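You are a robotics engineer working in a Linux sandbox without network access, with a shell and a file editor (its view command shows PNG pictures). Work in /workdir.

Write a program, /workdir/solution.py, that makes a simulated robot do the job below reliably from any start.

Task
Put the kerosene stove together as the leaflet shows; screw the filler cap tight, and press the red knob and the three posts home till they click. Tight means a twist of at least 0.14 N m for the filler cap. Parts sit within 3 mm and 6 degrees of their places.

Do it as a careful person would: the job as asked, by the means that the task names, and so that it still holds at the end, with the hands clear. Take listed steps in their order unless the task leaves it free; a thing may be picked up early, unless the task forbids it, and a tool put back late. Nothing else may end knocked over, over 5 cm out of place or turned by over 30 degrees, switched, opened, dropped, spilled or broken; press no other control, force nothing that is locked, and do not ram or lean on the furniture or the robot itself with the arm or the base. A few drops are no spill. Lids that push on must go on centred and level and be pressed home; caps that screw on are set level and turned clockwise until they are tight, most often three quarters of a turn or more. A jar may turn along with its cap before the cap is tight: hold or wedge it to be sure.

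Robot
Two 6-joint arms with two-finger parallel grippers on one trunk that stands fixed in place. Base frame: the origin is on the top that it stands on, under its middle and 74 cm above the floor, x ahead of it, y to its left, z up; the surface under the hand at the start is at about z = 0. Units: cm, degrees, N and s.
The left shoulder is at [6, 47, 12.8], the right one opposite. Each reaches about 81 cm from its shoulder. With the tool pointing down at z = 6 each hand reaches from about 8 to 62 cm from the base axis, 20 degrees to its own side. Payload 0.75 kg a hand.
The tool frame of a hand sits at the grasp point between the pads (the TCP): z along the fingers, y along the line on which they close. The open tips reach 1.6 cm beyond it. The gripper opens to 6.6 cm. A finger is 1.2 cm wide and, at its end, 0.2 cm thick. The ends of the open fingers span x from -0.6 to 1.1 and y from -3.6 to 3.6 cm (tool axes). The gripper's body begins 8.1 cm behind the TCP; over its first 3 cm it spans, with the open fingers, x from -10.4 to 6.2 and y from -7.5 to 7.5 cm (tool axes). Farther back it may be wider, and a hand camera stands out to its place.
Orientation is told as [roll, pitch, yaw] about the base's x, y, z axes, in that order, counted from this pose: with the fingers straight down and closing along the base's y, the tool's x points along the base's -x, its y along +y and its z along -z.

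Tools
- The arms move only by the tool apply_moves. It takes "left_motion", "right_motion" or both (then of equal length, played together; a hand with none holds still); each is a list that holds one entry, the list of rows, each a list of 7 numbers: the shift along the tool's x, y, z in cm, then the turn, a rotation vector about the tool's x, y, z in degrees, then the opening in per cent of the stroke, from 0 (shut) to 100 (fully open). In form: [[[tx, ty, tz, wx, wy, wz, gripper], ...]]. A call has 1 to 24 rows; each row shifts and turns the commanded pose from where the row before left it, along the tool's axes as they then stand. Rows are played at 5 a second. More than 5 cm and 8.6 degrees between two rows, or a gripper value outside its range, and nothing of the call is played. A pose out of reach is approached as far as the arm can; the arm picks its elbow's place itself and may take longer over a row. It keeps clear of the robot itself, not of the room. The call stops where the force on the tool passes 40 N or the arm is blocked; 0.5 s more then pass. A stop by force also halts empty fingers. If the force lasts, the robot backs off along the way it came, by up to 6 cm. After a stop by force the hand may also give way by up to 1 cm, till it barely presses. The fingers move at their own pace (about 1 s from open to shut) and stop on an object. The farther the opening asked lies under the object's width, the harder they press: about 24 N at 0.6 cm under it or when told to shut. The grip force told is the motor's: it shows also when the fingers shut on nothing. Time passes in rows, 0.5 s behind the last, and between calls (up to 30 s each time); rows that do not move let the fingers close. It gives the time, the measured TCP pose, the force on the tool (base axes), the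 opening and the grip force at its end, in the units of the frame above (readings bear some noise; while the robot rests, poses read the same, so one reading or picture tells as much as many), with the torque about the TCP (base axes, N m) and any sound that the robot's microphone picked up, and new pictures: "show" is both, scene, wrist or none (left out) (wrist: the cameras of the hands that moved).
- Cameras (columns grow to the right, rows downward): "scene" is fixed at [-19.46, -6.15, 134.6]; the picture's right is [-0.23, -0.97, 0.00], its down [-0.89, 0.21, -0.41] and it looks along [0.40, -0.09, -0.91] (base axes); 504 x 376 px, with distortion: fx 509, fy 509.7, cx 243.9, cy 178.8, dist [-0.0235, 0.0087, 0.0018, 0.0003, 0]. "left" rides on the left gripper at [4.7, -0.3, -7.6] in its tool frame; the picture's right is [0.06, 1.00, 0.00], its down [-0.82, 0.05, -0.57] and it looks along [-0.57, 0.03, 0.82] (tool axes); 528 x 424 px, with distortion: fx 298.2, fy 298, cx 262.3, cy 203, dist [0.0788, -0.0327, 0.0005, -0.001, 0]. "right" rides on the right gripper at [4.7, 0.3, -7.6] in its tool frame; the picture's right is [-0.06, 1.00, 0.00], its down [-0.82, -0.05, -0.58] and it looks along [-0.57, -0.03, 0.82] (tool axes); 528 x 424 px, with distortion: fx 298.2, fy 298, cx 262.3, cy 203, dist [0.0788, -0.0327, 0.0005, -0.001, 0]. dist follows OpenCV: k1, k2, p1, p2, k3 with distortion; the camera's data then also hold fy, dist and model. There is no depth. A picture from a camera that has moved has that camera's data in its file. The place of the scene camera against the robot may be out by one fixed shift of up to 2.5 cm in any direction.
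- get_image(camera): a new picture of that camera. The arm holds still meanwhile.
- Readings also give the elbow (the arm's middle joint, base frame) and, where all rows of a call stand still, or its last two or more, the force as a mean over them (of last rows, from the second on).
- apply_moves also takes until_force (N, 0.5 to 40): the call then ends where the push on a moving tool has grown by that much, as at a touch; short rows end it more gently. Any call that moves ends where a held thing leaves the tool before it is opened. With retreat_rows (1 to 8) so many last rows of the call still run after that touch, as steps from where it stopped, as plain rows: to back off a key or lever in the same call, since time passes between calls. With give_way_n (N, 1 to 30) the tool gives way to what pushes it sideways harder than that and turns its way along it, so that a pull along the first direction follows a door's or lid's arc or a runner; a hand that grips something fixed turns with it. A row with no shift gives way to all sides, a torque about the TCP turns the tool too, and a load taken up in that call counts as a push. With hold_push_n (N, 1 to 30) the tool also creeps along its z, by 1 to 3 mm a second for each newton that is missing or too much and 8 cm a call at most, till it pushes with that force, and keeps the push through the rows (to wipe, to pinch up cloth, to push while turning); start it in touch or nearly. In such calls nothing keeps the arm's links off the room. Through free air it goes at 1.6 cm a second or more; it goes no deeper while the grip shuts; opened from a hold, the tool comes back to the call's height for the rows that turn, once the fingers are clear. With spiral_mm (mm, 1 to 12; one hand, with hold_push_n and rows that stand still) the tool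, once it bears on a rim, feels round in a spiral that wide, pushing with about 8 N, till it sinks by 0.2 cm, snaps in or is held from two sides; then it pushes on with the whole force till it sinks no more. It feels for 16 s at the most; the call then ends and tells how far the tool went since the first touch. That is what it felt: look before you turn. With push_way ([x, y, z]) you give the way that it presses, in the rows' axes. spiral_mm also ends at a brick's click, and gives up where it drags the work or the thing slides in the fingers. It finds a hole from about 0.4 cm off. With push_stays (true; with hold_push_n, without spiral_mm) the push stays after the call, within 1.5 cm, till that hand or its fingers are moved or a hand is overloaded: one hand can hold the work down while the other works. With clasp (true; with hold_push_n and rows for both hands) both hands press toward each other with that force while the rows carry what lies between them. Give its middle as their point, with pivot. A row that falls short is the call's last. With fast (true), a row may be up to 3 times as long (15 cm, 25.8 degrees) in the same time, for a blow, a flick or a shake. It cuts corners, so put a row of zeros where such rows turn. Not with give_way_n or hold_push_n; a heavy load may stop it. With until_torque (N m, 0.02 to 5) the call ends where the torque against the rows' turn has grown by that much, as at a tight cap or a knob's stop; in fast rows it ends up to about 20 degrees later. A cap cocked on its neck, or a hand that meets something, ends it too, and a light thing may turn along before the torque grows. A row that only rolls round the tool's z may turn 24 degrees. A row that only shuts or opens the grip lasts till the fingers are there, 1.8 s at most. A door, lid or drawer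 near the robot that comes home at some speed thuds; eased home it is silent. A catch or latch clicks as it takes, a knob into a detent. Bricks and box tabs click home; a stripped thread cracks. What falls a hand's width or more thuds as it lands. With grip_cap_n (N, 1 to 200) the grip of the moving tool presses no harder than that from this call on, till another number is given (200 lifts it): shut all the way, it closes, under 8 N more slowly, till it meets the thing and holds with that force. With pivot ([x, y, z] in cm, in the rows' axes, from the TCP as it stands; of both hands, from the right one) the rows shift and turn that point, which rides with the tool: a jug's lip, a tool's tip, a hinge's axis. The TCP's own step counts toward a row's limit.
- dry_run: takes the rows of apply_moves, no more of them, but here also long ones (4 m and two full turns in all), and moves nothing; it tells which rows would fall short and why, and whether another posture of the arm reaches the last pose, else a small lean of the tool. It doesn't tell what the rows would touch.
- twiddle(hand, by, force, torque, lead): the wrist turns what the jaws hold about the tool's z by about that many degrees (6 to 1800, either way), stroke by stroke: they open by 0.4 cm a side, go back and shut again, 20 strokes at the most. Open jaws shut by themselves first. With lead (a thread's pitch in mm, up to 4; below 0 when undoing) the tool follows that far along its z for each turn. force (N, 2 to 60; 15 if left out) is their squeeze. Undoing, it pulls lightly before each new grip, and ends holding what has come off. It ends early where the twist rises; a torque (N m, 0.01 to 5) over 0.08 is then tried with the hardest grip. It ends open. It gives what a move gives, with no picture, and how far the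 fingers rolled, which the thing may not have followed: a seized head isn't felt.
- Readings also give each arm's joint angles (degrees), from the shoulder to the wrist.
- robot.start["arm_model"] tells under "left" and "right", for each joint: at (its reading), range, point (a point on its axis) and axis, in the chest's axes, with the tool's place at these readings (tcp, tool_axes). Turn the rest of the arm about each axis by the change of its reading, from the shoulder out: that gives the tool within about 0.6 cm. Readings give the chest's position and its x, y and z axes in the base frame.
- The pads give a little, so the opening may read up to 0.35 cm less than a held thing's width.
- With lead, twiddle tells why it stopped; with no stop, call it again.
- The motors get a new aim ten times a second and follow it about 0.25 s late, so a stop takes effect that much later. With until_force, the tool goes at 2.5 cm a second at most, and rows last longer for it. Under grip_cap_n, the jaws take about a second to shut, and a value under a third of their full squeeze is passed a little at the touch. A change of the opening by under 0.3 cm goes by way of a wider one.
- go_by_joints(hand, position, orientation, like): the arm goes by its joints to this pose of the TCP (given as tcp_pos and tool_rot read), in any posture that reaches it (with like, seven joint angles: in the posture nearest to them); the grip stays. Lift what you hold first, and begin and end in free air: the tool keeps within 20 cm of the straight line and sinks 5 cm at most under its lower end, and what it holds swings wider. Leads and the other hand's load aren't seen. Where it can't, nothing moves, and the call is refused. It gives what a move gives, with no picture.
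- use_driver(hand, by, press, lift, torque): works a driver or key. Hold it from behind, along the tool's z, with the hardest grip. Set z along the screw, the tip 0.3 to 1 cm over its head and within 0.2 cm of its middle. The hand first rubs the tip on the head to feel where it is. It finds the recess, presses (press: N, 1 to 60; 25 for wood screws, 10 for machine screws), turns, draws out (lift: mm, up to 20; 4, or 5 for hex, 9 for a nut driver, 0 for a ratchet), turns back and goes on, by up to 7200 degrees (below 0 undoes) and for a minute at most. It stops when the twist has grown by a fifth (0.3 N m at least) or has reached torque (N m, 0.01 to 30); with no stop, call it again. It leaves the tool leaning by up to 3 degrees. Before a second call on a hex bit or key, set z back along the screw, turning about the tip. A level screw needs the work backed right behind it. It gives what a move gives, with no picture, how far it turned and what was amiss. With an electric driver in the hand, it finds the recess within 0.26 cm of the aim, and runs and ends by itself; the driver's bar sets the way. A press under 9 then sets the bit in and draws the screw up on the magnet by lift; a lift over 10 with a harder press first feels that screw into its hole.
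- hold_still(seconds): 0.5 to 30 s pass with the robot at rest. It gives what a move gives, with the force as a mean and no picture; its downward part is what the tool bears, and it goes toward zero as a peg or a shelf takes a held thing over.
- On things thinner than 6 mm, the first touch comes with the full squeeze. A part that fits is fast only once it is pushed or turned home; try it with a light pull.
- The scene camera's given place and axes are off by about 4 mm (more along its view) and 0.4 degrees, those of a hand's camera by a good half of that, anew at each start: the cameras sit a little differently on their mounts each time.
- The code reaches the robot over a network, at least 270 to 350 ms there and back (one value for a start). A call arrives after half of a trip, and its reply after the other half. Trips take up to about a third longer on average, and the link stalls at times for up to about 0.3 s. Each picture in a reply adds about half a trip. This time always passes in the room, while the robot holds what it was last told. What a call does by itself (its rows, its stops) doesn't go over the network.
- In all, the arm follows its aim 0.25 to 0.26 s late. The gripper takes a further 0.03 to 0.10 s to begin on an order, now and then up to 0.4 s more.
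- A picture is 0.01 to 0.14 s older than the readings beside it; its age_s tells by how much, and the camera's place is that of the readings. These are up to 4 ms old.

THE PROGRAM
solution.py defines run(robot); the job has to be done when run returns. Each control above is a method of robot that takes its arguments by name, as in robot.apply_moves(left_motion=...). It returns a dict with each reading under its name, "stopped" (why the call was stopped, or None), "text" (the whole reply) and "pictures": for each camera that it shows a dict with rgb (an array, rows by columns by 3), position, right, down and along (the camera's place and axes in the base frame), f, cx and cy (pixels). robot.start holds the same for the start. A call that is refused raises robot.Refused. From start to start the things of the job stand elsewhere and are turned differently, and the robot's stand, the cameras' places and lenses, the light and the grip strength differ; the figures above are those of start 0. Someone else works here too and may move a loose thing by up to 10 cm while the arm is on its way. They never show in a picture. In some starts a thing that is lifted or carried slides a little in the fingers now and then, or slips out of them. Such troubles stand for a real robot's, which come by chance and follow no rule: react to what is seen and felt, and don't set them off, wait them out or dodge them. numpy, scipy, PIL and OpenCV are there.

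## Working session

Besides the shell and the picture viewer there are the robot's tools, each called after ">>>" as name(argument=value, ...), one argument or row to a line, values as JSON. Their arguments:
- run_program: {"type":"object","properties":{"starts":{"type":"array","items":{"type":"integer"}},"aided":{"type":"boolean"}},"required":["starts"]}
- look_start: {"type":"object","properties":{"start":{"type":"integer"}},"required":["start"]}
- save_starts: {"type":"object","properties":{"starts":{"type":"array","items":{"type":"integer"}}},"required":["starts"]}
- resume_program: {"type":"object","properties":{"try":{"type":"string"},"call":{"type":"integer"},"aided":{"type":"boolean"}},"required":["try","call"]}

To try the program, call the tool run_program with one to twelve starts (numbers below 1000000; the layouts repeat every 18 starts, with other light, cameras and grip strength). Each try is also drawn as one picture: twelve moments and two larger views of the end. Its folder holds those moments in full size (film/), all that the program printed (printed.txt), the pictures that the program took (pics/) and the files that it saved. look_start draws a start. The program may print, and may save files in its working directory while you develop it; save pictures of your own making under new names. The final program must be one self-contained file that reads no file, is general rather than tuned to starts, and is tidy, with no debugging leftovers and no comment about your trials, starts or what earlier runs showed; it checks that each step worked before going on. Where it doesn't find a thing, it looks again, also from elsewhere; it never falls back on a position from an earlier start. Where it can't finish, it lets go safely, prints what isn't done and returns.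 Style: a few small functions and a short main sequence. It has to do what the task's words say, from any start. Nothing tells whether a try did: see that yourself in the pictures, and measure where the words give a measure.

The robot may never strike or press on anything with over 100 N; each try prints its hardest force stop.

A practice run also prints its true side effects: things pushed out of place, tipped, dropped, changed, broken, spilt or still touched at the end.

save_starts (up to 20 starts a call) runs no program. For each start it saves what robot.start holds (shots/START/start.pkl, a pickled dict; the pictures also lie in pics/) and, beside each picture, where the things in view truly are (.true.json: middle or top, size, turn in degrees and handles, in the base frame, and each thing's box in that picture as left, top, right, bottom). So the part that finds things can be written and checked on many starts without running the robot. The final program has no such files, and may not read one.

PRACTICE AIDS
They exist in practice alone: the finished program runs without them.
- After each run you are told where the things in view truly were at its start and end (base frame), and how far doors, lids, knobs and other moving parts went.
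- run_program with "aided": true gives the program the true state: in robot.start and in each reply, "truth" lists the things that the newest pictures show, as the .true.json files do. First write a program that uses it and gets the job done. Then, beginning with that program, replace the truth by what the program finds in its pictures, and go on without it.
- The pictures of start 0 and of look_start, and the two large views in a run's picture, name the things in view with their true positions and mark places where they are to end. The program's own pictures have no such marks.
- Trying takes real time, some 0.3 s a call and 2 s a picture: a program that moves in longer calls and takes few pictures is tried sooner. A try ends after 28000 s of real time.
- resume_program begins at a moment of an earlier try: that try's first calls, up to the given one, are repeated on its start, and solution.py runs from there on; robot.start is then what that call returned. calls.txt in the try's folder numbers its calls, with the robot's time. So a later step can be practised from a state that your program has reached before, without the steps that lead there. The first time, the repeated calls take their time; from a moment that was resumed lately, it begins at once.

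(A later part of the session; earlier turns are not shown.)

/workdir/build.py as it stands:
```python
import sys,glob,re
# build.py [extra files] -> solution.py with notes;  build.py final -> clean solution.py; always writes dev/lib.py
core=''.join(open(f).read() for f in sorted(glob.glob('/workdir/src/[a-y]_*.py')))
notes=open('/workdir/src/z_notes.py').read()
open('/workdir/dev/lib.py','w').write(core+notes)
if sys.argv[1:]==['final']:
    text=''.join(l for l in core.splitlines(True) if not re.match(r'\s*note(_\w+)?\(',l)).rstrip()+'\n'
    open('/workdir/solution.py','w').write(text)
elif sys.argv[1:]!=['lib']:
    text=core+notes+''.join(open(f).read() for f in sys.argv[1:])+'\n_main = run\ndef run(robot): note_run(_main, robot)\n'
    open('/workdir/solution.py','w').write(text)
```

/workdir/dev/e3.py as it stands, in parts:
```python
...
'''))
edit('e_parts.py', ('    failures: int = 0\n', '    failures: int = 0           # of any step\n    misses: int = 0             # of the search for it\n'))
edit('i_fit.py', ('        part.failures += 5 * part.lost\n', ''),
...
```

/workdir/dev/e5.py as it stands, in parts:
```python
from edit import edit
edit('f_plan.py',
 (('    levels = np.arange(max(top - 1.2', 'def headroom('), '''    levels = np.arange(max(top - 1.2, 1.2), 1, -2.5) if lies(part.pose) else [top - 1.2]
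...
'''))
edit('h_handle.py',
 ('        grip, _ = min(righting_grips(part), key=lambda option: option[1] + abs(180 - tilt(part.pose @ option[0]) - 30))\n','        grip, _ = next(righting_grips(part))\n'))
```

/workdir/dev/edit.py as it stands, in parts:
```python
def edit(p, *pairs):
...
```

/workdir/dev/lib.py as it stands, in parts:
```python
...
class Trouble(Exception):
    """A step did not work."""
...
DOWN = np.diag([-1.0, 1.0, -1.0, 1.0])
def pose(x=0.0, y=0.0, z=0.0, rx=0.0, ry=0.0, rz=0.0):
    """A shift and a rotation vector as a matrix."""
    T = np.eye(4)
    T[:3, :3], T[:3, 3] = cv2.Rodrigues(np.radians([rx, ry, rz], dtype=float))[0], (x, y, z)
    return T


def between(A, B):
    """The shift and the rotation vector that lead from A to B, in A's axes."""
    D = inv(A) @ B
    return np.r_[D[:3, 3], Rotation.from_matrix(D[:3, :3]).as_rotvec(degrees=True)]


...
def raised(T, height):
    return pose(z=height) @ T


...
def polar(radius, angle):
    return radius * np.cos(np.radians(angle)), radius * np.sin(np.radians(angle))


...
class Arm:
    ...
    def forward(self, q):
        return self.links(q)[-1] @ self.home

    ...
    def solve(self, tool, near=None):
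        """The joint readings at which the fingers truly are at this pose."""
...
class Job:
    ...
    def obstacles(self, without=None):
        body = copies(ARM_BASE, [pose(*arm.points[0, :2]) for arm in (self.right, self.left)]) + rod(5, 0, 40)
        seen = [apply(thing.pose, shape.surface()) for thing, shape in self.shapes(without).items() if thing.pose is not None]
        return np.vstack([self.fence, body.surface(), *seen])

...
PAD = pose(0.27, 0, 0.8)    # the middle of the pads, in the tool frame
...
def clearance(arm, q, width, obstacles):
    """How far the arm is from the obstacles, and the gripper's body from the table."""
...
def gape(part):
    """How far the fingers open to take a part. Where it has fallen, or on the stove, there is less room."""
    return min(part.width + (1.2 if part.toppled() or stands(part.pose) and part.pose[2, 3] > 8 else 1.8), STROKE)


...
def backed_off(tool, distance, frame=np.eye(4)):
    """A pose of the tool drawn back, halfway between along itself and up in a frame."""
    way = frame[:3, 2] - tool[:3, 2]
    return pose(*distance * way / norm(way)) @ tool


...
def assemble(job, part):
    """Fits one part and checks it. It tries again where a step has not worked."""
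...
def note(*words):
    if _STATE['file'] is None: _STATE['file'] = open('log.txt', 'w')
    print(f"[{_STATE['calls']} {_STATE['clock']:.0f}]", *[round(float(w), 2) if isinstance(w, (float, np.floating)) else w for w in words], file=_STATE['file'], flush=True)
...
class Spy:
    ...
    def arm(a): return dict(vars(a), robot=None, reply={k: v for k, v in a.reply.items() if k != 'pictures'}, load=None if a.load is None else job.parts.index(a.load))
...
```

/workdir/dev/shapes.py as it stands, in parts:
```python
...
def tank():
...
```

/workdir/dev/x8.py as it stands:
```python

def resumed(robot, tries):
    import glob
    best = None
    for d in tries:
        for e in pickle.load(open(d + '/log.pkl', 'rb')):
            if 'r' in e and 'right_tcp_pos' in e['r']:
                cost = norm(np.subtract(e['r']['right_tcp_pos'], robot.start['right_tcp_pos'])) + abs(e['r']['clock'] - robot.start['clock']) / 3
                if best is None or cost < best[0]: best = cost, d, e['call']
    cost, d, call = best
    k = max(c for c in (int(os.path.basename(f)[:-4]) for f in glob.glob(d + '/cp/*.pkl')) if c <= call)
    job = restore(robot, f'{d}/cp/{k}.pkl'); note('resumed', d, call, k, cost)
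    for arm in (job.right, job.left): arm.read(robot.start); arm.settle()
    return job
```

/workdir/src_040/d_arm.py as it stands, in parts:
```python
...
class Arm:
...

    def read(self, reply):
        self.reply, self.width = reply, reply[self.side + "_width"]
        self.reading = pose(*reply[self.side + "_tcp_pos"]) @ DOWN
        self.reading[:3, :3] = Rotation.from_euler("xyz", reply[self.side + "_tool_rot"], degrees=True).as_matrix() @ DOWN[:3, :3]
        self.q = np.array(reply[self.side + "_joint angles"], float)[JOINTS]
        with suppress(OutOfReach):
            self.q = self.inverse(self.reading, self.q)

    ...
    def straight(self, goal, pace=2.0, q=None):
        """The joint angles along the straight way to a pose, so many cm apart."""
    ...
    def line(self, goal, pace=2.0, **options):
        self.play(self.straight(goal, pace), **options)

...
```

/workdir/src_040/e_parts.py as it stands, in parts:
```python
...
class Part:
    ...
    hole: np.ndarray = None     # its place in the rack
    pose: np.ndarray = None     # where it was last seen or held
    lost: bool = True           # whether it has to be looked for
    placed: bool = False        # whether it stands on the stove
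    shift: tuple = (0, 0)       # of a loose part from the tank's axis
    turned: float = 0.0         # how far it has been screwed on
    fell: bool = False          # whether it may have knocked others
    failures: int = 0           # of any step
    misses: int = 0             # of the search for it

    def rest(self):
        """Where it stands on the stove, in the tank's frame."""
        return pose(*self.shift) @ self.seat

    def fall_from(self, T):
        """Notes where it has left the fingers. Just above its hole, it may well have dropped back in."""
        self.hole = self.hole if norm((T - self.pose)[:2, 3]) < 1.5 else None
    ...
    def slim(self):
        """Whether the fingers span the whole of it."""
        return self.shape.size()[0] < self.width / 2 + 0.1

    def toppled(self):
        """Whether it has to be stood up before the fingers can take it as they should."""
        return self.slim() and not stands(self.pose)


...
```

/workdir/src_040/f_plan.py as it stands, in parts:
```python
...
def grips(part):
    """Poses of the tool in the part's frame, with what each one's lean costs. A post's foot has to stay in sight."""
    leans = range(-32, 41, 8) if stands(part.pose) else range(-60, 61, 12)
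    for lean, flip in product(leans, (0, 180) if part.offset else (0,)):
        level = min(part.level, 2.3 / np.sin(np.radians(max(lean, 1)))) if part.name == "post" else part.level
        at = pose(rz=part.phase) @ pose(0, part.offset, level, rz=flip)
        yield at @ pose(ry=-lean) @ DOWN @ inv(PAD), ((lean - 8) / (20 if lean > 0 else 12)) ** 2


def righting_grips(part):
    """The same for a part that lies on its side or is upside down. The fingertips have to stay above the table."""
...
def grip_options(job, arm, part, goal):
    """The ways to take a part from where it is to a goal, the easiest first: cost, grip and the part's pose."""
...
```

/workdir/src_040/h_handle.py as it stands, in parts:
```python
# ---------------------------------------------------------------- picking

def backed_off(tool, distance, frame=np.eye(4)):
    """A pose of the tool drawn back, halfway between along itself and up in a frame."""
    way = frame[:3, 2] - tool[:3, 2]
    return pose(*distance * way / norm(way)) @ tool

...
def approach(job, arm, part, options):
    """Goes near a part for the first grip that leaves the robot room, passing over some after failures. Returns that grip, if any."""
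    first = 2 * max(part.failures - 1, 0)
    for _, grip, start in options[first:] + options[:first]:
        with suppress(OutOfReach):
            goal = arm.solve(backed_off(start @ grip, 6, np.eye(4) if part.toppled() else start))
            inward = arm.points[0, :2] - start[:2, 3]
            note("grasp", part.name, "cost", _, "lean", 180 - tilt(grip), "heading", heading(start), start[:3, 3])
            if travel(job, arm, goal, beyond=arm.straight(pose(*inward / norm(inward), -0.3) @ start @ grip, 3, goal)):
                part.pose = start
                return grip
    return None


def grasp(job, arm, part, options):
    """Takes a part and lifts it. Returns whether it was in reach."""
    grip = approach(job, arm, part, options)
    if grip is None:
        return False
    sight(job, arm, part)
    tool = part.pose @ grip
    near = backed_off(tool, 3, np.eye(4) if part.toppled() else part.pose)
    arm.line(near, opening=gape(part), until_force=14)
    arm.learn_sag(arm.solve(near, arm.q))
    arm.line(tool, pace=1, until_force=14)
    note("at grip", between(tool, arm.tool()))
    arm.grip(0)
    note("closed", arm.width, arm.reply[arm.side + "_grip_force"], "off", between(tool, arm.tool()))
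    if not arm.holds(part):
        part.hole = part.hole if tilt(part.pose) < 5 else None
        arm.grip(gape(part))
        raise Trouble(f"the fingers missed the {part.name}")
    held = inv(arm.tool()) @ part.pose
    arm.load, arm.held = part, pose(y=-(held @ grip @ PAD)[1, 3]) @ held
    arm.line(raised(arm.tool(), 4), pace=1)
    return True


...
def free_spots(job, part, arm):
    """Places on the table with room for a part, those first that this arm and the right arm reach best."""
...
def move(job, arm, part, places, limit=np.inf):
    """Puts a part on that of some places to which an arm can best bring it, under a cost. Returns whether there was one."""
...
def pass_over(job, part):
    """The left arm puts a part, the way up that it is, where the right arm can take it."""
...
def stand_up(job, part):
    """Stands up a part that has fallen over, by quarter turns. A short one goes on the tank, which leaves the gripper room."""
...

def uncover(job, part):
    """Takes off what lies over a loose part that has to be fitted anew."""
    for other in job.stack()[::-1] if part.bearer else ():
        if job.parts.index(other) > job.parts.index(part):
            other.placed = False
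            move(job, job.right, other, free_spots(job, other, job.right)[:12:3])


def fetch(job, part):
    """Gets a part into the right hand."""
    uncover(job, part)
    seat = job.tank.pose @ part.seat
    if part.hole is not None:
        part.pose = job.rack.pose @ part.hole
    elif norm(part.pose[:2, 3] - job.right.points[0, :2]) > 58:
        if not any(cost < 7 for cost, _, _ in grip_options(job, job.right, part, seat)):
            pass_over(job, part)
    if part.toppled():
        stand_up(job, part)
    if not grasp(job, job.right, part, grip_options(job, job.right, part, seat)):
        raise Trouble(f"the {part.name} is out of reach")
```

```bash
cd /workdir; ls runs/040_start134/ov | sed -n 1,40p; cat ov.py; cat src/z_notes.py; cat dev/replay.py
```

```text
001.jpg
002.jpg
003.jpg
004.jpg
005.jpg
006.jpg
007.jpg
008.jpg
009.jpg
010.jpg
011.jpg
012.jpg
013.jpg
014.jpg
015.jpg
016.jpg
017.jpg
018.jpg
019.jpg
020.jpg
021.jpg
022.jpg
023.jpg
024.jpg
025.jpg
026.jpg
027.jpg
028.jpg
029.jpg
030.jpg
import sys,cv2,numpy as np
# ov.py run scale ncols n... -> v/a.png   (n may be run:n)
run=sys.argv[1]; s=float(sys.argv[2]); n=int(sys.argv[3]); ims=[]
for a in sys.argv[4:]:
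    if ':' in a: run,a=a.split(':')
    lo,_,hi=a.partition('-')
    for k in range(int(lo),int(hi or lo)+1):
        im=cv2.imread(f'/workdir/runs/{run}/ov/{k:03d}.jpg')
        if im is not None: ims.append(cv2.resize(im,(int(1056*s),int(848*s)),interpolation=cv2.INTER_AREA))
while len(ims)%n: ims.append(ims[0]*0)
cv2.imwrite('/workdir/v/a.png',np.vstack([np.hstack(ims[i:i+n]) for i in range(0,len(ims),n)]))
# ---- development only
import os, pickle, time, traceback
np.set_printoptions(precision=2, suppress=True, linewidth=220)
_LOG = []; _STATE = dict(n=0, clock=0.0, file=None, calls=0)
def note(*words):
    if _STATE['file'] is None: _STATE['file'] = open('log.txt', 'w')
    print(f"[{_STATE['calls']} {_STATE['clock']:.0f}]", *[round(float(w), 2) if isinstance(w, (float, np.floating)) else w for w in words], file=_STATE['file'], flush=True)
def overlay(view, items, scale=2, others=()):
    im = (255 * (view.rgb[..., ::-1] / 255.) ** .7)
    im = cv2.resize((im * np.where(view.free, 1, .75)[..., None]).astype(np.uint8), None, fx=scale, fy=scale, interpolation=cv2.INTER_CUBIC)
    for k, (shape, T) in enumerate(items):
        uv = view.pixels(view.outline(shape, T, [*others, *[i for j, i in enumerate(items) if j != k]])[0]); uv = uv[view.lookup(uv)[2]]
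        for u, v in uv: cv2.circle(im, (int(((u + .5) * scale - .5) * 16), int(((v + .5) * scale - .5) * 16)), 13, [(0, 0, 255), (255, 0, 255), (255, 255, 0), (0, 255, 255)][k % 4], -1, cv2.LINE_AA, 4)
    return np.ascontiguousarray(im[::-1, ::-1]) if view.rgb.shape[1] == 528 else im
def note_view(name, view, *items, others=()):
    os.makedirs('ov', exist_ok=True); _STATE['n'] += 1
    im = overlay(view, items, others=others); cv2.putText(im, f"{_STATE['n']} {name}", (5, 25), 0, .9, (0, 255, 255), 2)
    cv2.imwrite(f"ov/{_STATE['n']:03d}.jpg", im, [cv2.IMWRITE_JPEG_QUALITY, 88]); note('view', _STATE['n'], name)
    _LOG.append(dict(view=name, n=_STATE['n'], call=_STATE['calls'], pose=view.pose, free=np.packbits(view.free), items=[T for _, T in items]))
def note_data(name, **data): _LOG.append(dict(data=name, call=_STATE['calls'], **data))
class Spy:
    def __init__(s, robot): s.robot, s.start, s.Refused = robot, robot.start, robot.Refused; _LOG.append(dict(start=robot.start))
    def __getattr__(s, name):
        def call(**kw):
            r = getattr(s.robot, name)(**kw); _STATE['calls'] += 1; _STATE['clock'] = r.get('clock', _STATE['clock'])
            _LOG.append(dict(call=_STATE['calls'], name=name, kw=kw, r={k: ({c: {a: b for a, b in p.items() if a != 'rgb'} for c, p in v.items()} if k == 'pictures' else v) for k, v in r.items()}))
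            extra = [l for l in r['text'].split('\n') if l and not l.startswith(('clock', 'left_', 'right_', 'chest', 'right joints', 'left joints'))]
            if extra and name != 'get_image' and r['text'] != 'every row is in reach': note('  >>', name, ' | '.join(extra)[:600])
            return r
        return call
def note_run(main, robot):
    t, c = time.time(), time.process_time()
    try: main(Spy(robot))
    except Exception: note(traceback.format_exc()); print(traceback.format_exc()[-600:])
    finally:
        note('real', time.time() - t, 'cpu', time.process_time() - c); pickle.dump(_LOG, open('log.pkl', 'wb'))
def note_play(arm, rows, path):
    if len(path): note("   play", len(rows), "miss", arm.q - path[-1], "cm", (arm.forward(arm.q) - arm.forward(path[-1]))[:3, 3], "w", arm.width, "F", arm.reply[arm.side + "_force"])
def note_views(views, *items):
    for v in views: note_view('survey', v, *items)
def note_checkpoint(job, name):
    os.makedirs('cp', exist_ok=True)
    def arm(a): return dict(vars(a), robot=None, reply={k: v for k, v in a.reply.items() if k != 'pictures'}, load=None if a.load is None else job.parts.index(a.load))
    state = {k: ([dict(vars(p), shape=None, bearer=None) for p in v] if k == 'parts' else dict(vars(v), shape=None) if isinstance(v, Part) else arm(v) if isinstance(v, Arm) else v) for k, v in vars(job).items()}
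    pickle.dump(state, open(f"cp/{_STATE['calls']}.pkl", 'wb')); note('CHECKPOINT', _STATE['calls'], name)
def restore(robot, path):
    state = pickle.load(open(path, 'rb')); job = Job.__new__(Job); vars(job).update(state)
    job.tank, job.rack = Part('tank', TANK, symmetry=360), Part('rack', RACK); job.parts = all_parts(job.tank)
    for side in ('right', 'left'):
        a = Arm.__new__(Arm); vars(a).update(state[side]); a.robot = robot; a.base = getattr(a, 'base', np.eye(4)); setattr(job, side, a)
        if a.load is not None: a.load = job.parts[a.load]
    for p, d in zip([job.tank, job.rack, *job.parts], [state['tank'], state['rack'], *state['parts']]):
        p.pose, p.hole, p.placed, p.seat, p.lost, p.turned = d['pose'], d['hole'], d.get('placed', d.get('fitted')), d['seat'], d.get('lost', d['pose'] is None), d.get('turned', 0); p.shift = d.get('shift', (0, 0))
    if 'area' not in state:
        job.area = None; job.far, job.side = state.get('far', 0), state.get('side', 0)
        if job.tank.pose is not None: job.fence_in(); job.area = job.area[0], np.maximum(job.area[1], (0, 24, 0))
    return job
def note_truth(arm, part, look=False):
    if 'truth' not in arm.robot.start: return
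    if look: arm.look()
    T = arm.reply.get('truth') or []
    note('truth', [(t['name'], *t['centre'][:2], t['foot_top_z'][0], t['tilt'], t['yaw']) for t in T if 'tank' in t['name'] or (part.name in t['name'] and (part.pose is None or norm(np.subtract(t['centre'][:2], part.pose[:2, 3])) < 3))])
# replay.Run(name).view(n) -> View of overlay n (with .items); .job(call) -> Job at last checkpoint before call
import sys,pickle,glob,os; sys.path.insert(0,'/workdir/dev')
import lib
from lib import *
lib.note=lambda *a:None; lib.note_view=lambda *a,**k:None; lib.note_views=lambda *a:None
class Run:
    def __init__(s,name):
        s.dir=f'/workdir/runs/{name}'; s.log=pickle.load(open(s.dir+'/log.pkl','rb'))
        files=[f for f in sorted(glob.glob(s.dir+'/pics/*.png'),key=lambda f:int(os.path.basename(f).split('_')[0])) if not os.path.basename(f).startswith('000')]
        calls=[e for e in s.log if 'r' in e and e['r'].get('pictures')]
        files=files[len(files)-len(calls):]
        s.pics={e['call']:(f,e) for f,e in zip(files,calls)}; s.views={e['n']:e for e in s.log if 'view' in e}
    def view(s,n):
        e=s.views[n]; call=e['call']
        if e['view'] in ('survey','about'):
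            call=min(s.pics,key=lambda c:norm(np.subtract(list(s.pics[c][1]['r']['pictures'].values())[0]['position'],e['pose'][:3,3]))+(1e3 if c>call else (call-c)*.002))
        f,c=s.pics[call]
        v=View(dict(list(c['r']['pictures'].values())[0],rgb=cv2.imread(f)[...,::-1].copy())); v.pose=e['pose']; v.free=np.unpackbits(e['free']).reshape(v.free.shape).astype(bool)
        v.items=e['items']; v.name=e['view']; v.call=call; v.reply=c['r']; return v
    def job(s,call):
        k=max(c for c in (int(os.path.basename(f)[:-4]) for f in glob.glob(s.dir+'/cp/*.pkl')) if c<call)
        return restore(None,f'{s.dir}/cp/{k}.pkl')
def show(ims,n=3,scale=.5):
    ims=[cv2.resize(i,None,fx=scale,fy=scale,interpolation=cv2.INTER_AREA) for i in ims]
    while len(ims)%n: ims.append(ims[0]*0)
    cv2.imwrite('/workdir/v/a.png',np.vstack([np.hstack(ims[i:i+n]) for i in range(0,len(ims),n)]))
```

```bash
cd /workdir; grep -n "view " runs/040_start134/log.txt | tail -8; python3 ov.py 040_start134 0.6 2 26-29
```

```text
115:[76 164] view 23 knob 0.53 445
129:[84 177] view 24 knob 0.58 717
131:[84 177] view 25 check 0.70
136:[87 185] view 26 pre cap 0.70
149:[97 206] view 27 pre cap 0.13
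157:[110 236] view 28 survey
158:[110 236] view 29 survey
159:[110 236] view 30 survey
```

View /workdir/v/a.png

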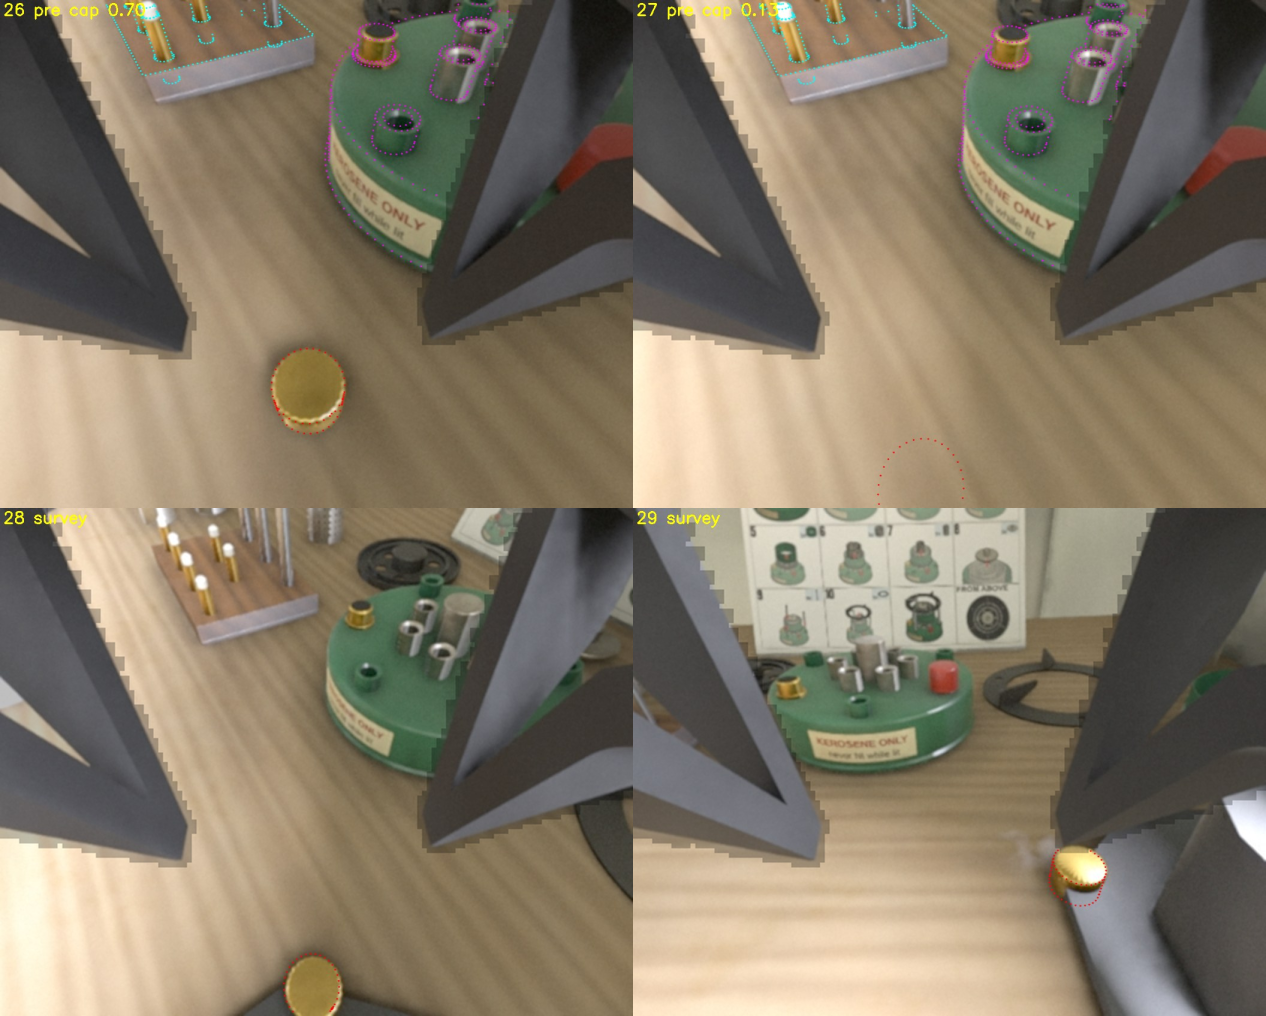

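```bash
cd /workdir; cat > dev/x15.py <<'EOF'

def run(robot):
    job = resumed(robot, ['/workdir/runs/040_start134']); arm = job.right; part = job.parts[1]
    for az, lean in product((62, 0), (-32, -40, -44, -48)):
        res = []
        for d in (11.8, 11.3, 10.8, 10.3, 9.8, 9.3):
            part.pose, part.lost = pose(*(arm.points[0, :2] + polar(d, az)), rz=az), False; obs = job.obstacles(part)
            tool = part.pose @ pose(z=part.level + 0.3) @ pose(ry=-lean) @ DOWN @ inv(PAD)
            try: q = arm.solve(tool); q4 = arm.solve(raised(tool, 4), q); qb = arm.solve(backed_off(tool, 6), q)
            except OutOfReach: res.append('oor'); continue
            poses = [arm.command, arm.forward((arm.q + qb) / 2 - (0, 25, 0, 0, 0, 0)), arm.forward(qb - arm.sag), arm.forward(q - arm.sag), arm.forward(q4 - arm.sag)]
            text = robot.robot.dry_run(right_motion=[[[*between(a, b).tolist(), 70] for a, b in zip(poses, poses[1:])]])['text']
            res.append((d, round(float(clearance(arm, q, gape(part), obs)), 2), 'OK' if 'short' not in text else text[29:110].replace("the arm would meet the robot's body", 'body')))
        note('try', az, lean, *res)
EOF
python3 build.py dev/x8.py dev/x15.py
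```

```text
(no output)
```

>>> resume_program(
  try="040_start134",
  call=110,
)

```text
start 134: the program ran to its end; ended at 255 s after 50 calls; force stops 0; side effects: none; picture: runs/042_start134/film.png
truly, at the start (base frame, cm): stove tank middle [32.8, -23.7, 4.3], turned -91.0 degrees; wick tube middle [21.1, 11.3, 3.1], turned 85.0 degrees; wick tube middle [20.6, 6.3, 3.1], turned 85.0 degrees; wick tube middle [20.2, 1.3, 3.1], turned 85.0 degrees; wick tube middle [19.8, -3.7, 3.1], turned 85.0 degrees; wick tube middle [25.1, 5.9, 3.1], turned 85.0 degrees; wick tube middle [24.7, 0.9, 3.1], turned 85.0 degrees; burner plate middle [45.9, -4.4, 1.0], turned -87.0 degrees; narrow sleeve middle [42.1, 8.9, 3.6], turned 117.0 degrees; wide sleeve middle [45.6, -61.5, 3.6], turned 80.0 degrees; heat shield middle [22.6, -56.0, 3.0], turned 75.0 degrees; flame spreader middle [49.6, -26.7, 1.2], turned 107.0 degrees; pot ring middle [39.5, -45.0, 1.2], turned -90.0 degrees; steel post middle [30.4, 9.0, 7.2], turned 85.0 degrees; steel post middle [29.9, 3.0, 7.2], turned 85.0 degrees; steel post middle [29.4, -3.0, 7.2], turned 85.0 degrees
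truly, at the end (base frame, cm): stove tank middle [32.8, -23.7, 4.3], turned -91.0 degrees; wick tube middle [21.1, 11.3, 3.1], turned 85.0 degrees; wick tube middle [20.6, 6.3, 3.1], turned 85.0 degrees; wick tube middle [20.2, 1.3, 3.1], turned 85.0 degrees; wick tube middle [19.8, -3.7, 3.1], turned 85.0 degrees; wick tube middle [25.1, 5.9, 3.1], turned 85.0 degrees; wick tube middle [24.7, 0.9, 3.1], turned 85.0 degrees; burner plate middle [45.9, -4.4, 1.0], turned -87.0 degrees; narrow sleeve middle [42.1, 8.9, 3.6], turned 117.0 degrees; wide sleeve middle [45.6, -61.5, 3.6], turned 80.0 degrees; heat shield middle [22.6, -56.0, 3.0], turned 75.0 degrees; flame spreader middle [49.6, -26.7, 1.2], turned 107.0 degrees; pot ring middle [39.5, -45.0, 1.2], turned -90.0 degrees; steel post middle [30.4, 9.0, 7.2], turned 85.0 degrees; steel post middle [29.9, 3.0, 7.2], turned 85.0 degrees; steel post middle [29.4, -3.0, 7.2], turned 85.0 degrees
```

```bash
cd /workdir; grep "try " runs/042_start134/log.txt | sed 's/; no clear[^)]*//g; s/ cm and [0-9.]* degrees//g' | cut -c1-520
```

```text
[2 238] try 62 -32 (11.8, 1.11, 'OK') (11.3, 1.17, 'row 4 (row 4: body; short by 2.5 cm and 0.0 degree') (10.8, 0.71, 'row 3, 4 (row 3: body; short by 2.8 cm and 0.0 deg') (10.3, 0.22, 'row 3, 4 (row 3: body; short by 4.6 cm and 0.0 deg') (9.8, 0.1, 'row 3, 4 (row 3: body; short by 6.2 cm and 1.0 deg') (9.3, 0.92, 'row 2, 3, 4 (row 2: body; short by 1.0 cm and 6.0 ')
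[2 238] try 62 -40 (11.8, 0.35, 'OK') (11.3, 0.61, 'row 4 (row 4: body; short by 2.7 cm and 0.0 degree') (10.8, 0.78, 'row 3, 4 (row 3: body; short by 2.2 cm and 0.0 deg') (10.3, 0.18, 'row 3, 4 (row 3: body; short by 3.7 cm and 0.0 deg') (9.8, 0.2, 'row 3, 4 (row 3: body; short by 5.4 cm and 0.0 deg') (9.3, 0.86, 'row 2, 3, 4 (row 2: body; short by 0.5 cm and 3.0 ')
[2 238] try 62 -44 (11.8, 0.35, 'OK') (11.3, 0.35, 'row 4 (row 4: body; short by 2.7 cm and 0.0 degree') (10.8, 0.35, 'row 3, 4 (row 3: body; short by 2.1 cm and 0.0 deg') (10.3, 0.15, 'row 3, 4 (row 3: body; short by 3.5 cm and 0.0 deg') (9.8, 0.23, 'row 3, 4 (row 3: body; short by 4.8 cm and 0.0 deg') (9.3, 0.54, 'row 3, 4 (row 3: body; short by 6.2 cm and 1.0 deg')
[2 238] try 62 -48 (11.8, -0.42, 'OK') (11.3, -0.42, 'row 4 (row 4: body; short by 2.7 cm and 0.0 degree') (10.8, -0.42, 'row 4 (row 4: body; short by 3.5 cm and 0.0 degree') (10.3, -0.42, 'row 3, 4 (row 3: body; short by 3.2 cm and 0.0 deg') (9.8, -0.42, 'row 3, 4 (row 3: body; short by 4.5 cm and 0.0 deg') (9.3, -0.42, 'row 3, 4 (row 3: body; short by 5.8 cm and 0.0 deg')
[2 238] try 0 -32 (11.8, -2.05, 'row 4 (row 4: body; short by 1.8 cm and 0.0 degree') (11.3, -2.21, 'row 4 (row 4: body; short by 3.1 cm and 0.0 degree') (10.8, -2.66, 'row 3, 4 (row 3: body; short by 3.8 cm and 0.0 deg') (10.3, -3.6, 'row 3, 4 (row 3: body; short by 5.5 cm and 0.0 deg') (9.8, -3.53, 'row 2, 3, 4 (row 2: body; short by 1.8 cm and 14.0') (9.3, -3.47, 'row 2, 3, 4 (row 2: body; short by 2.0 cm and 17.0')
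[2 238] try 0 -40 (11.8, -2.05, 'row 4 (row 4: body; short by 2.2 cm and 0.0 degree') (11.3, -1.97, 'row 4 (row 4: body; short by 3.1 cm and 0.0 degree') (10.8, -2.62, 'row 3, 4 (row 3: body; short by 3.2 cm and 0.0 deg') (10.3, -2.76, 'row 3, 4 (row 3: body; short by 4.6 cm and 0.0 deg') (9.8, -3.55, 'row 2, 3, 4 (row 2: body; short by 1.5 cm and 12.0') (9.3, -3.47, 'row 2, 3, 4 (row 2: body; short by 1.9 cm and 16.0')
[2 238] try 0 -44 (11.8, -2.05, 'row 4 (row 4: body; short by 2.2 cm and 0.0 degree') (11.3, -1.96, 'row 4 (row 4: body; short by 2.9 cm and 0.0 degree') (10.8, -2.42, 'row 3, 4 (row 3: body; short by 3.0 cm and 0.0 deg') (10.3, -2.76, 'row 3, 4 (row 3: body; short by 4.3 cm and 0.0 deg') (9.8, -2.83, 'row 3, 4 (row 3: body; short by 5.7 cm and 0.0 deg') (9.3, -3.47, 'row 2, 3, 4 (row 2: body; short by 1.8 cm and 15.0')
[2 238] try 0 -48 (11.8, -1.48, 'row 4 (row 4: body; short by 2.4 cm and 0.0 degree') (11.3, -1.97, 'row 4 (row 4: body; short by 2.9 cm and 0.0 degree') (10.8, -1.87, 'row 3, 4 (row 3: body; short by 2.7 cm and 0.0 deg') (10.3, -2.76, 'row 3, 4 (row 3: body; short by 4.0 cm and 0.0 deg') (9.8, -2.67, 'row 3, 4 (row 3: body; short by 5.3 cm and 0.0 deg') (9.3, -3.37, 'row 2, 3, 4 (row 2: body; short by 1.7 cm and 14.0')
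```

```bash
cd /workdir/dev; cat edit.py; python3 - <<'EOF'
from edit import edit
edit('f_plan.py',
('''        yield at @ pose(ry=-lean) @ DOWN @ inv(PAD), ((lean - 8) / (20 if lean > 0 else 12)) ** 2
''','''        yield at @ pose(ry=-lean) @ DOWN @ inv(PAD), ((lean - 8) / (20 if lean > 0 else 12)) ** 2
    if part.slim():
        yield pose(1, 0, part.level, ry=32) @ DOWN @ inv(PAD), 25   # by the very tips, which get nearest to the arm's base
'''))
edit('d_arm.py',
('''    def read(self, reply):''','''    def outward(self, T):
        """The way from the arm's base to a pose, in plan."""
        return T[:2, 3] - self.points[0, :2]

    def read(self, reply):'''))
edit('h_handle.py',
('''# ---------------------------------------------------------------- picking

''','''# ---------------------------------------------------------------- picking

NEAR, FAR = 13, 58  # from the arm's base; beyond these a part may have to be brought into reach first


'''),
('''            inward = arm.points[0, :2] - start[:2, 3]
''','''            spare = pose(*-arm.outward(start) / norm(arm.outward(start)) / (1 + part.failures), -0.3)
'''),
('arm.straight(pose(*inward / norm(inward), -0.3) @ start @ grip, 3, goal)','arm.straight(spare @ start @ grip, 3, goal)'),
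('''    arm.line(raised(arm.tool(), 4), pace=1)
    return True
''','''    outward = arm.outward(part.pose)
    arm.line(pose(*outward * max(NEAR / norm(outward) - 1, 0), 4) @ arm.tool(), pace=1)
    return True
'''),
('''    elif norm(part.pose[:2, 3] - job.right.points[0, :2]) > 58:
        if not any(cost < 7 for cost, _, _ in grip_options(job, job.right, part, seat)):
            pass_over(job, part)
    if part.toppled():
        stand_up(job, part)
    if not grasp(job, job.right, part, grip_options(job, job.right, part, seat)):
        raise Trouble(f"the {part.name} is out of reach")
''','''    elif norm(arm.outward(part.pose)) > FAR and not any(cost < 7 for cost, _, _ in grip_options(job, arm, part, seat)):
        pass_over(job, part)
    if part.toppled():
        stand_up(job, part)
    elif norm(arm.outward(part.pose)) < NEAR:
        move(job, arm, part, free_spots(job, part, arm)[:6:3])
    if not grasp(job, arm, part, grip_options(job, arm, part, seat)):
        part.lost, part.misses = True, part.misses + 1
        raise Trouble(f"the {part.name} is out of reach")
'''),
('''    uncover(job, part)
    seat = job.tank.pose @ part.seat
''','''    uncover(job, part)
    arm, seat = job.right, job.tank.pose @ part.seat
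'''))
edit('e_parts.py',('misses: int = 0             # of the search for it','misses: int = 0             # how often it was not found, or found out of reach'))
EOF
cat > x16.py <<'EOF'

def run(robot):
    job = resumed(robot, ['/workdir/runs/040_start134']); arm = job.right; part = job.parts[1]
    part.pose, part.lost, part.failures = pose(11.01, -37.45), False, 1
    try: assemble(job, part)
    except Trouble as t: note('FAILED', t)
EOF
cd ..; python3 build.py dev/x8.py dev/x16.py
```

```text
def edit(p, *pairs):
    p='/workdir/src/'+p; s=open(p).read()
    for a,b in pairs:
        if isinstance(a,tuple):
            i=s.index(a[0]); j=s.index(a[1],i) if a[1] else len(s); s=s[:i]+b+s[j:]
        else:
            assert s.count(a)==1,(p,a,s.count(a)); s=s.replace(a,b)
    open(p,'w').write(s)
```

>>> resume_program(
  try="040_start134",
  call=110,
)

```text
start 134: the program ran to its end; ended at 544 s after 204 calls; force stops 0; side effects: none; picture: runs/043_start134/film.png
truly, at the start (base frame, cm): stove tank middle [32.8, -23.7, 4.3], turned -91.0 degrees; wick tube middle [21.1, 11.3, 3.1], turned 85.0 degrees; wick tube middle [20.6, 6.3, 3.1], turned 85.0 degrees; wick tube middle [20.2, 1.3, 3.1], turned 85.0 degrees; wick tube middle [19.8, -3.7, 3.1], turned 85.0 degrees; wick tube middle [25.1, 5.9, 3.1], turned 85.0 degrees; wick tube middle [24.7, 0.9, 3.1], turned 85.0 degrees; burner plate middle [45.9, -4.4, 1.0], turned -87.0 degrees; narrow sleeve middle [42.1, 8.9, 3.6], turned 117.0 degrees; wide sleeve middle [45.6, -61.5, 3.6], turned 80.0 degrees; heat shield middle [22.6, -56.0, 3.0], turned 75.0 degrees; flame spreader middle [49.6, -26.7, 1.2], turned 107.0 degrees; pot ring middle [39.5, -45.0, 1.2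], turned -90.0 degrees; steel post middle [30.4, 9.0, 7.2], turned 85.0 degrees; steel post middle [29.9, 3.0, 7.2], turned 85.0 degrees; steel post middle [29.4, -3.0, 7.2], turned 85.0 degrees
truly, at the end (base frame, cm): stove tank middle [32.8, -23.7, 4.3], turned -91.0 degrees; wick tube middle [21.1, 11.3, 3.1], turned 85.0 degrees; wick tube middle [20.6, 6.3, 3.1], turned 85.0 degrees; wick tube middle [20.2, 1.3, 3.1], turned 85.0 degrees; wick tube middle [19.8, -3.7, 3.1], turned 85.0 degrees; wick tube middle [25.1, 5.9, 3.1], turned 85.0 degrees; wick tube middle [24.7, 0.9, 3.1], turned 85.0 degrees; burner plate middle [45.9, -4.4, 1.0], turned -87.0 degrees; narrow sleeve middle [42.1, 8.9, 3.6], turned 117.0 degrees; wide sleeve middle [45.6, -61.5, 3.6], turned 80.0 degrees; heat shield middle [22.6, -56.0, 3.0], turned 75.0 degrees; flame spreader middle [49.6, -26.7, 1.2], turned 107.0 degrees; pot ring middle [39.5, -45.0, 1.2], turned -90.0 degrees; steel post middle [30.4, 9.0, 7.2], turned 85.0 degrees; steel post middle [29.9, 3.0, 7.2], turned 85.0 degrees; steel post middle [29.4, -3.0, 7.2], turned 85.0 degrees
```

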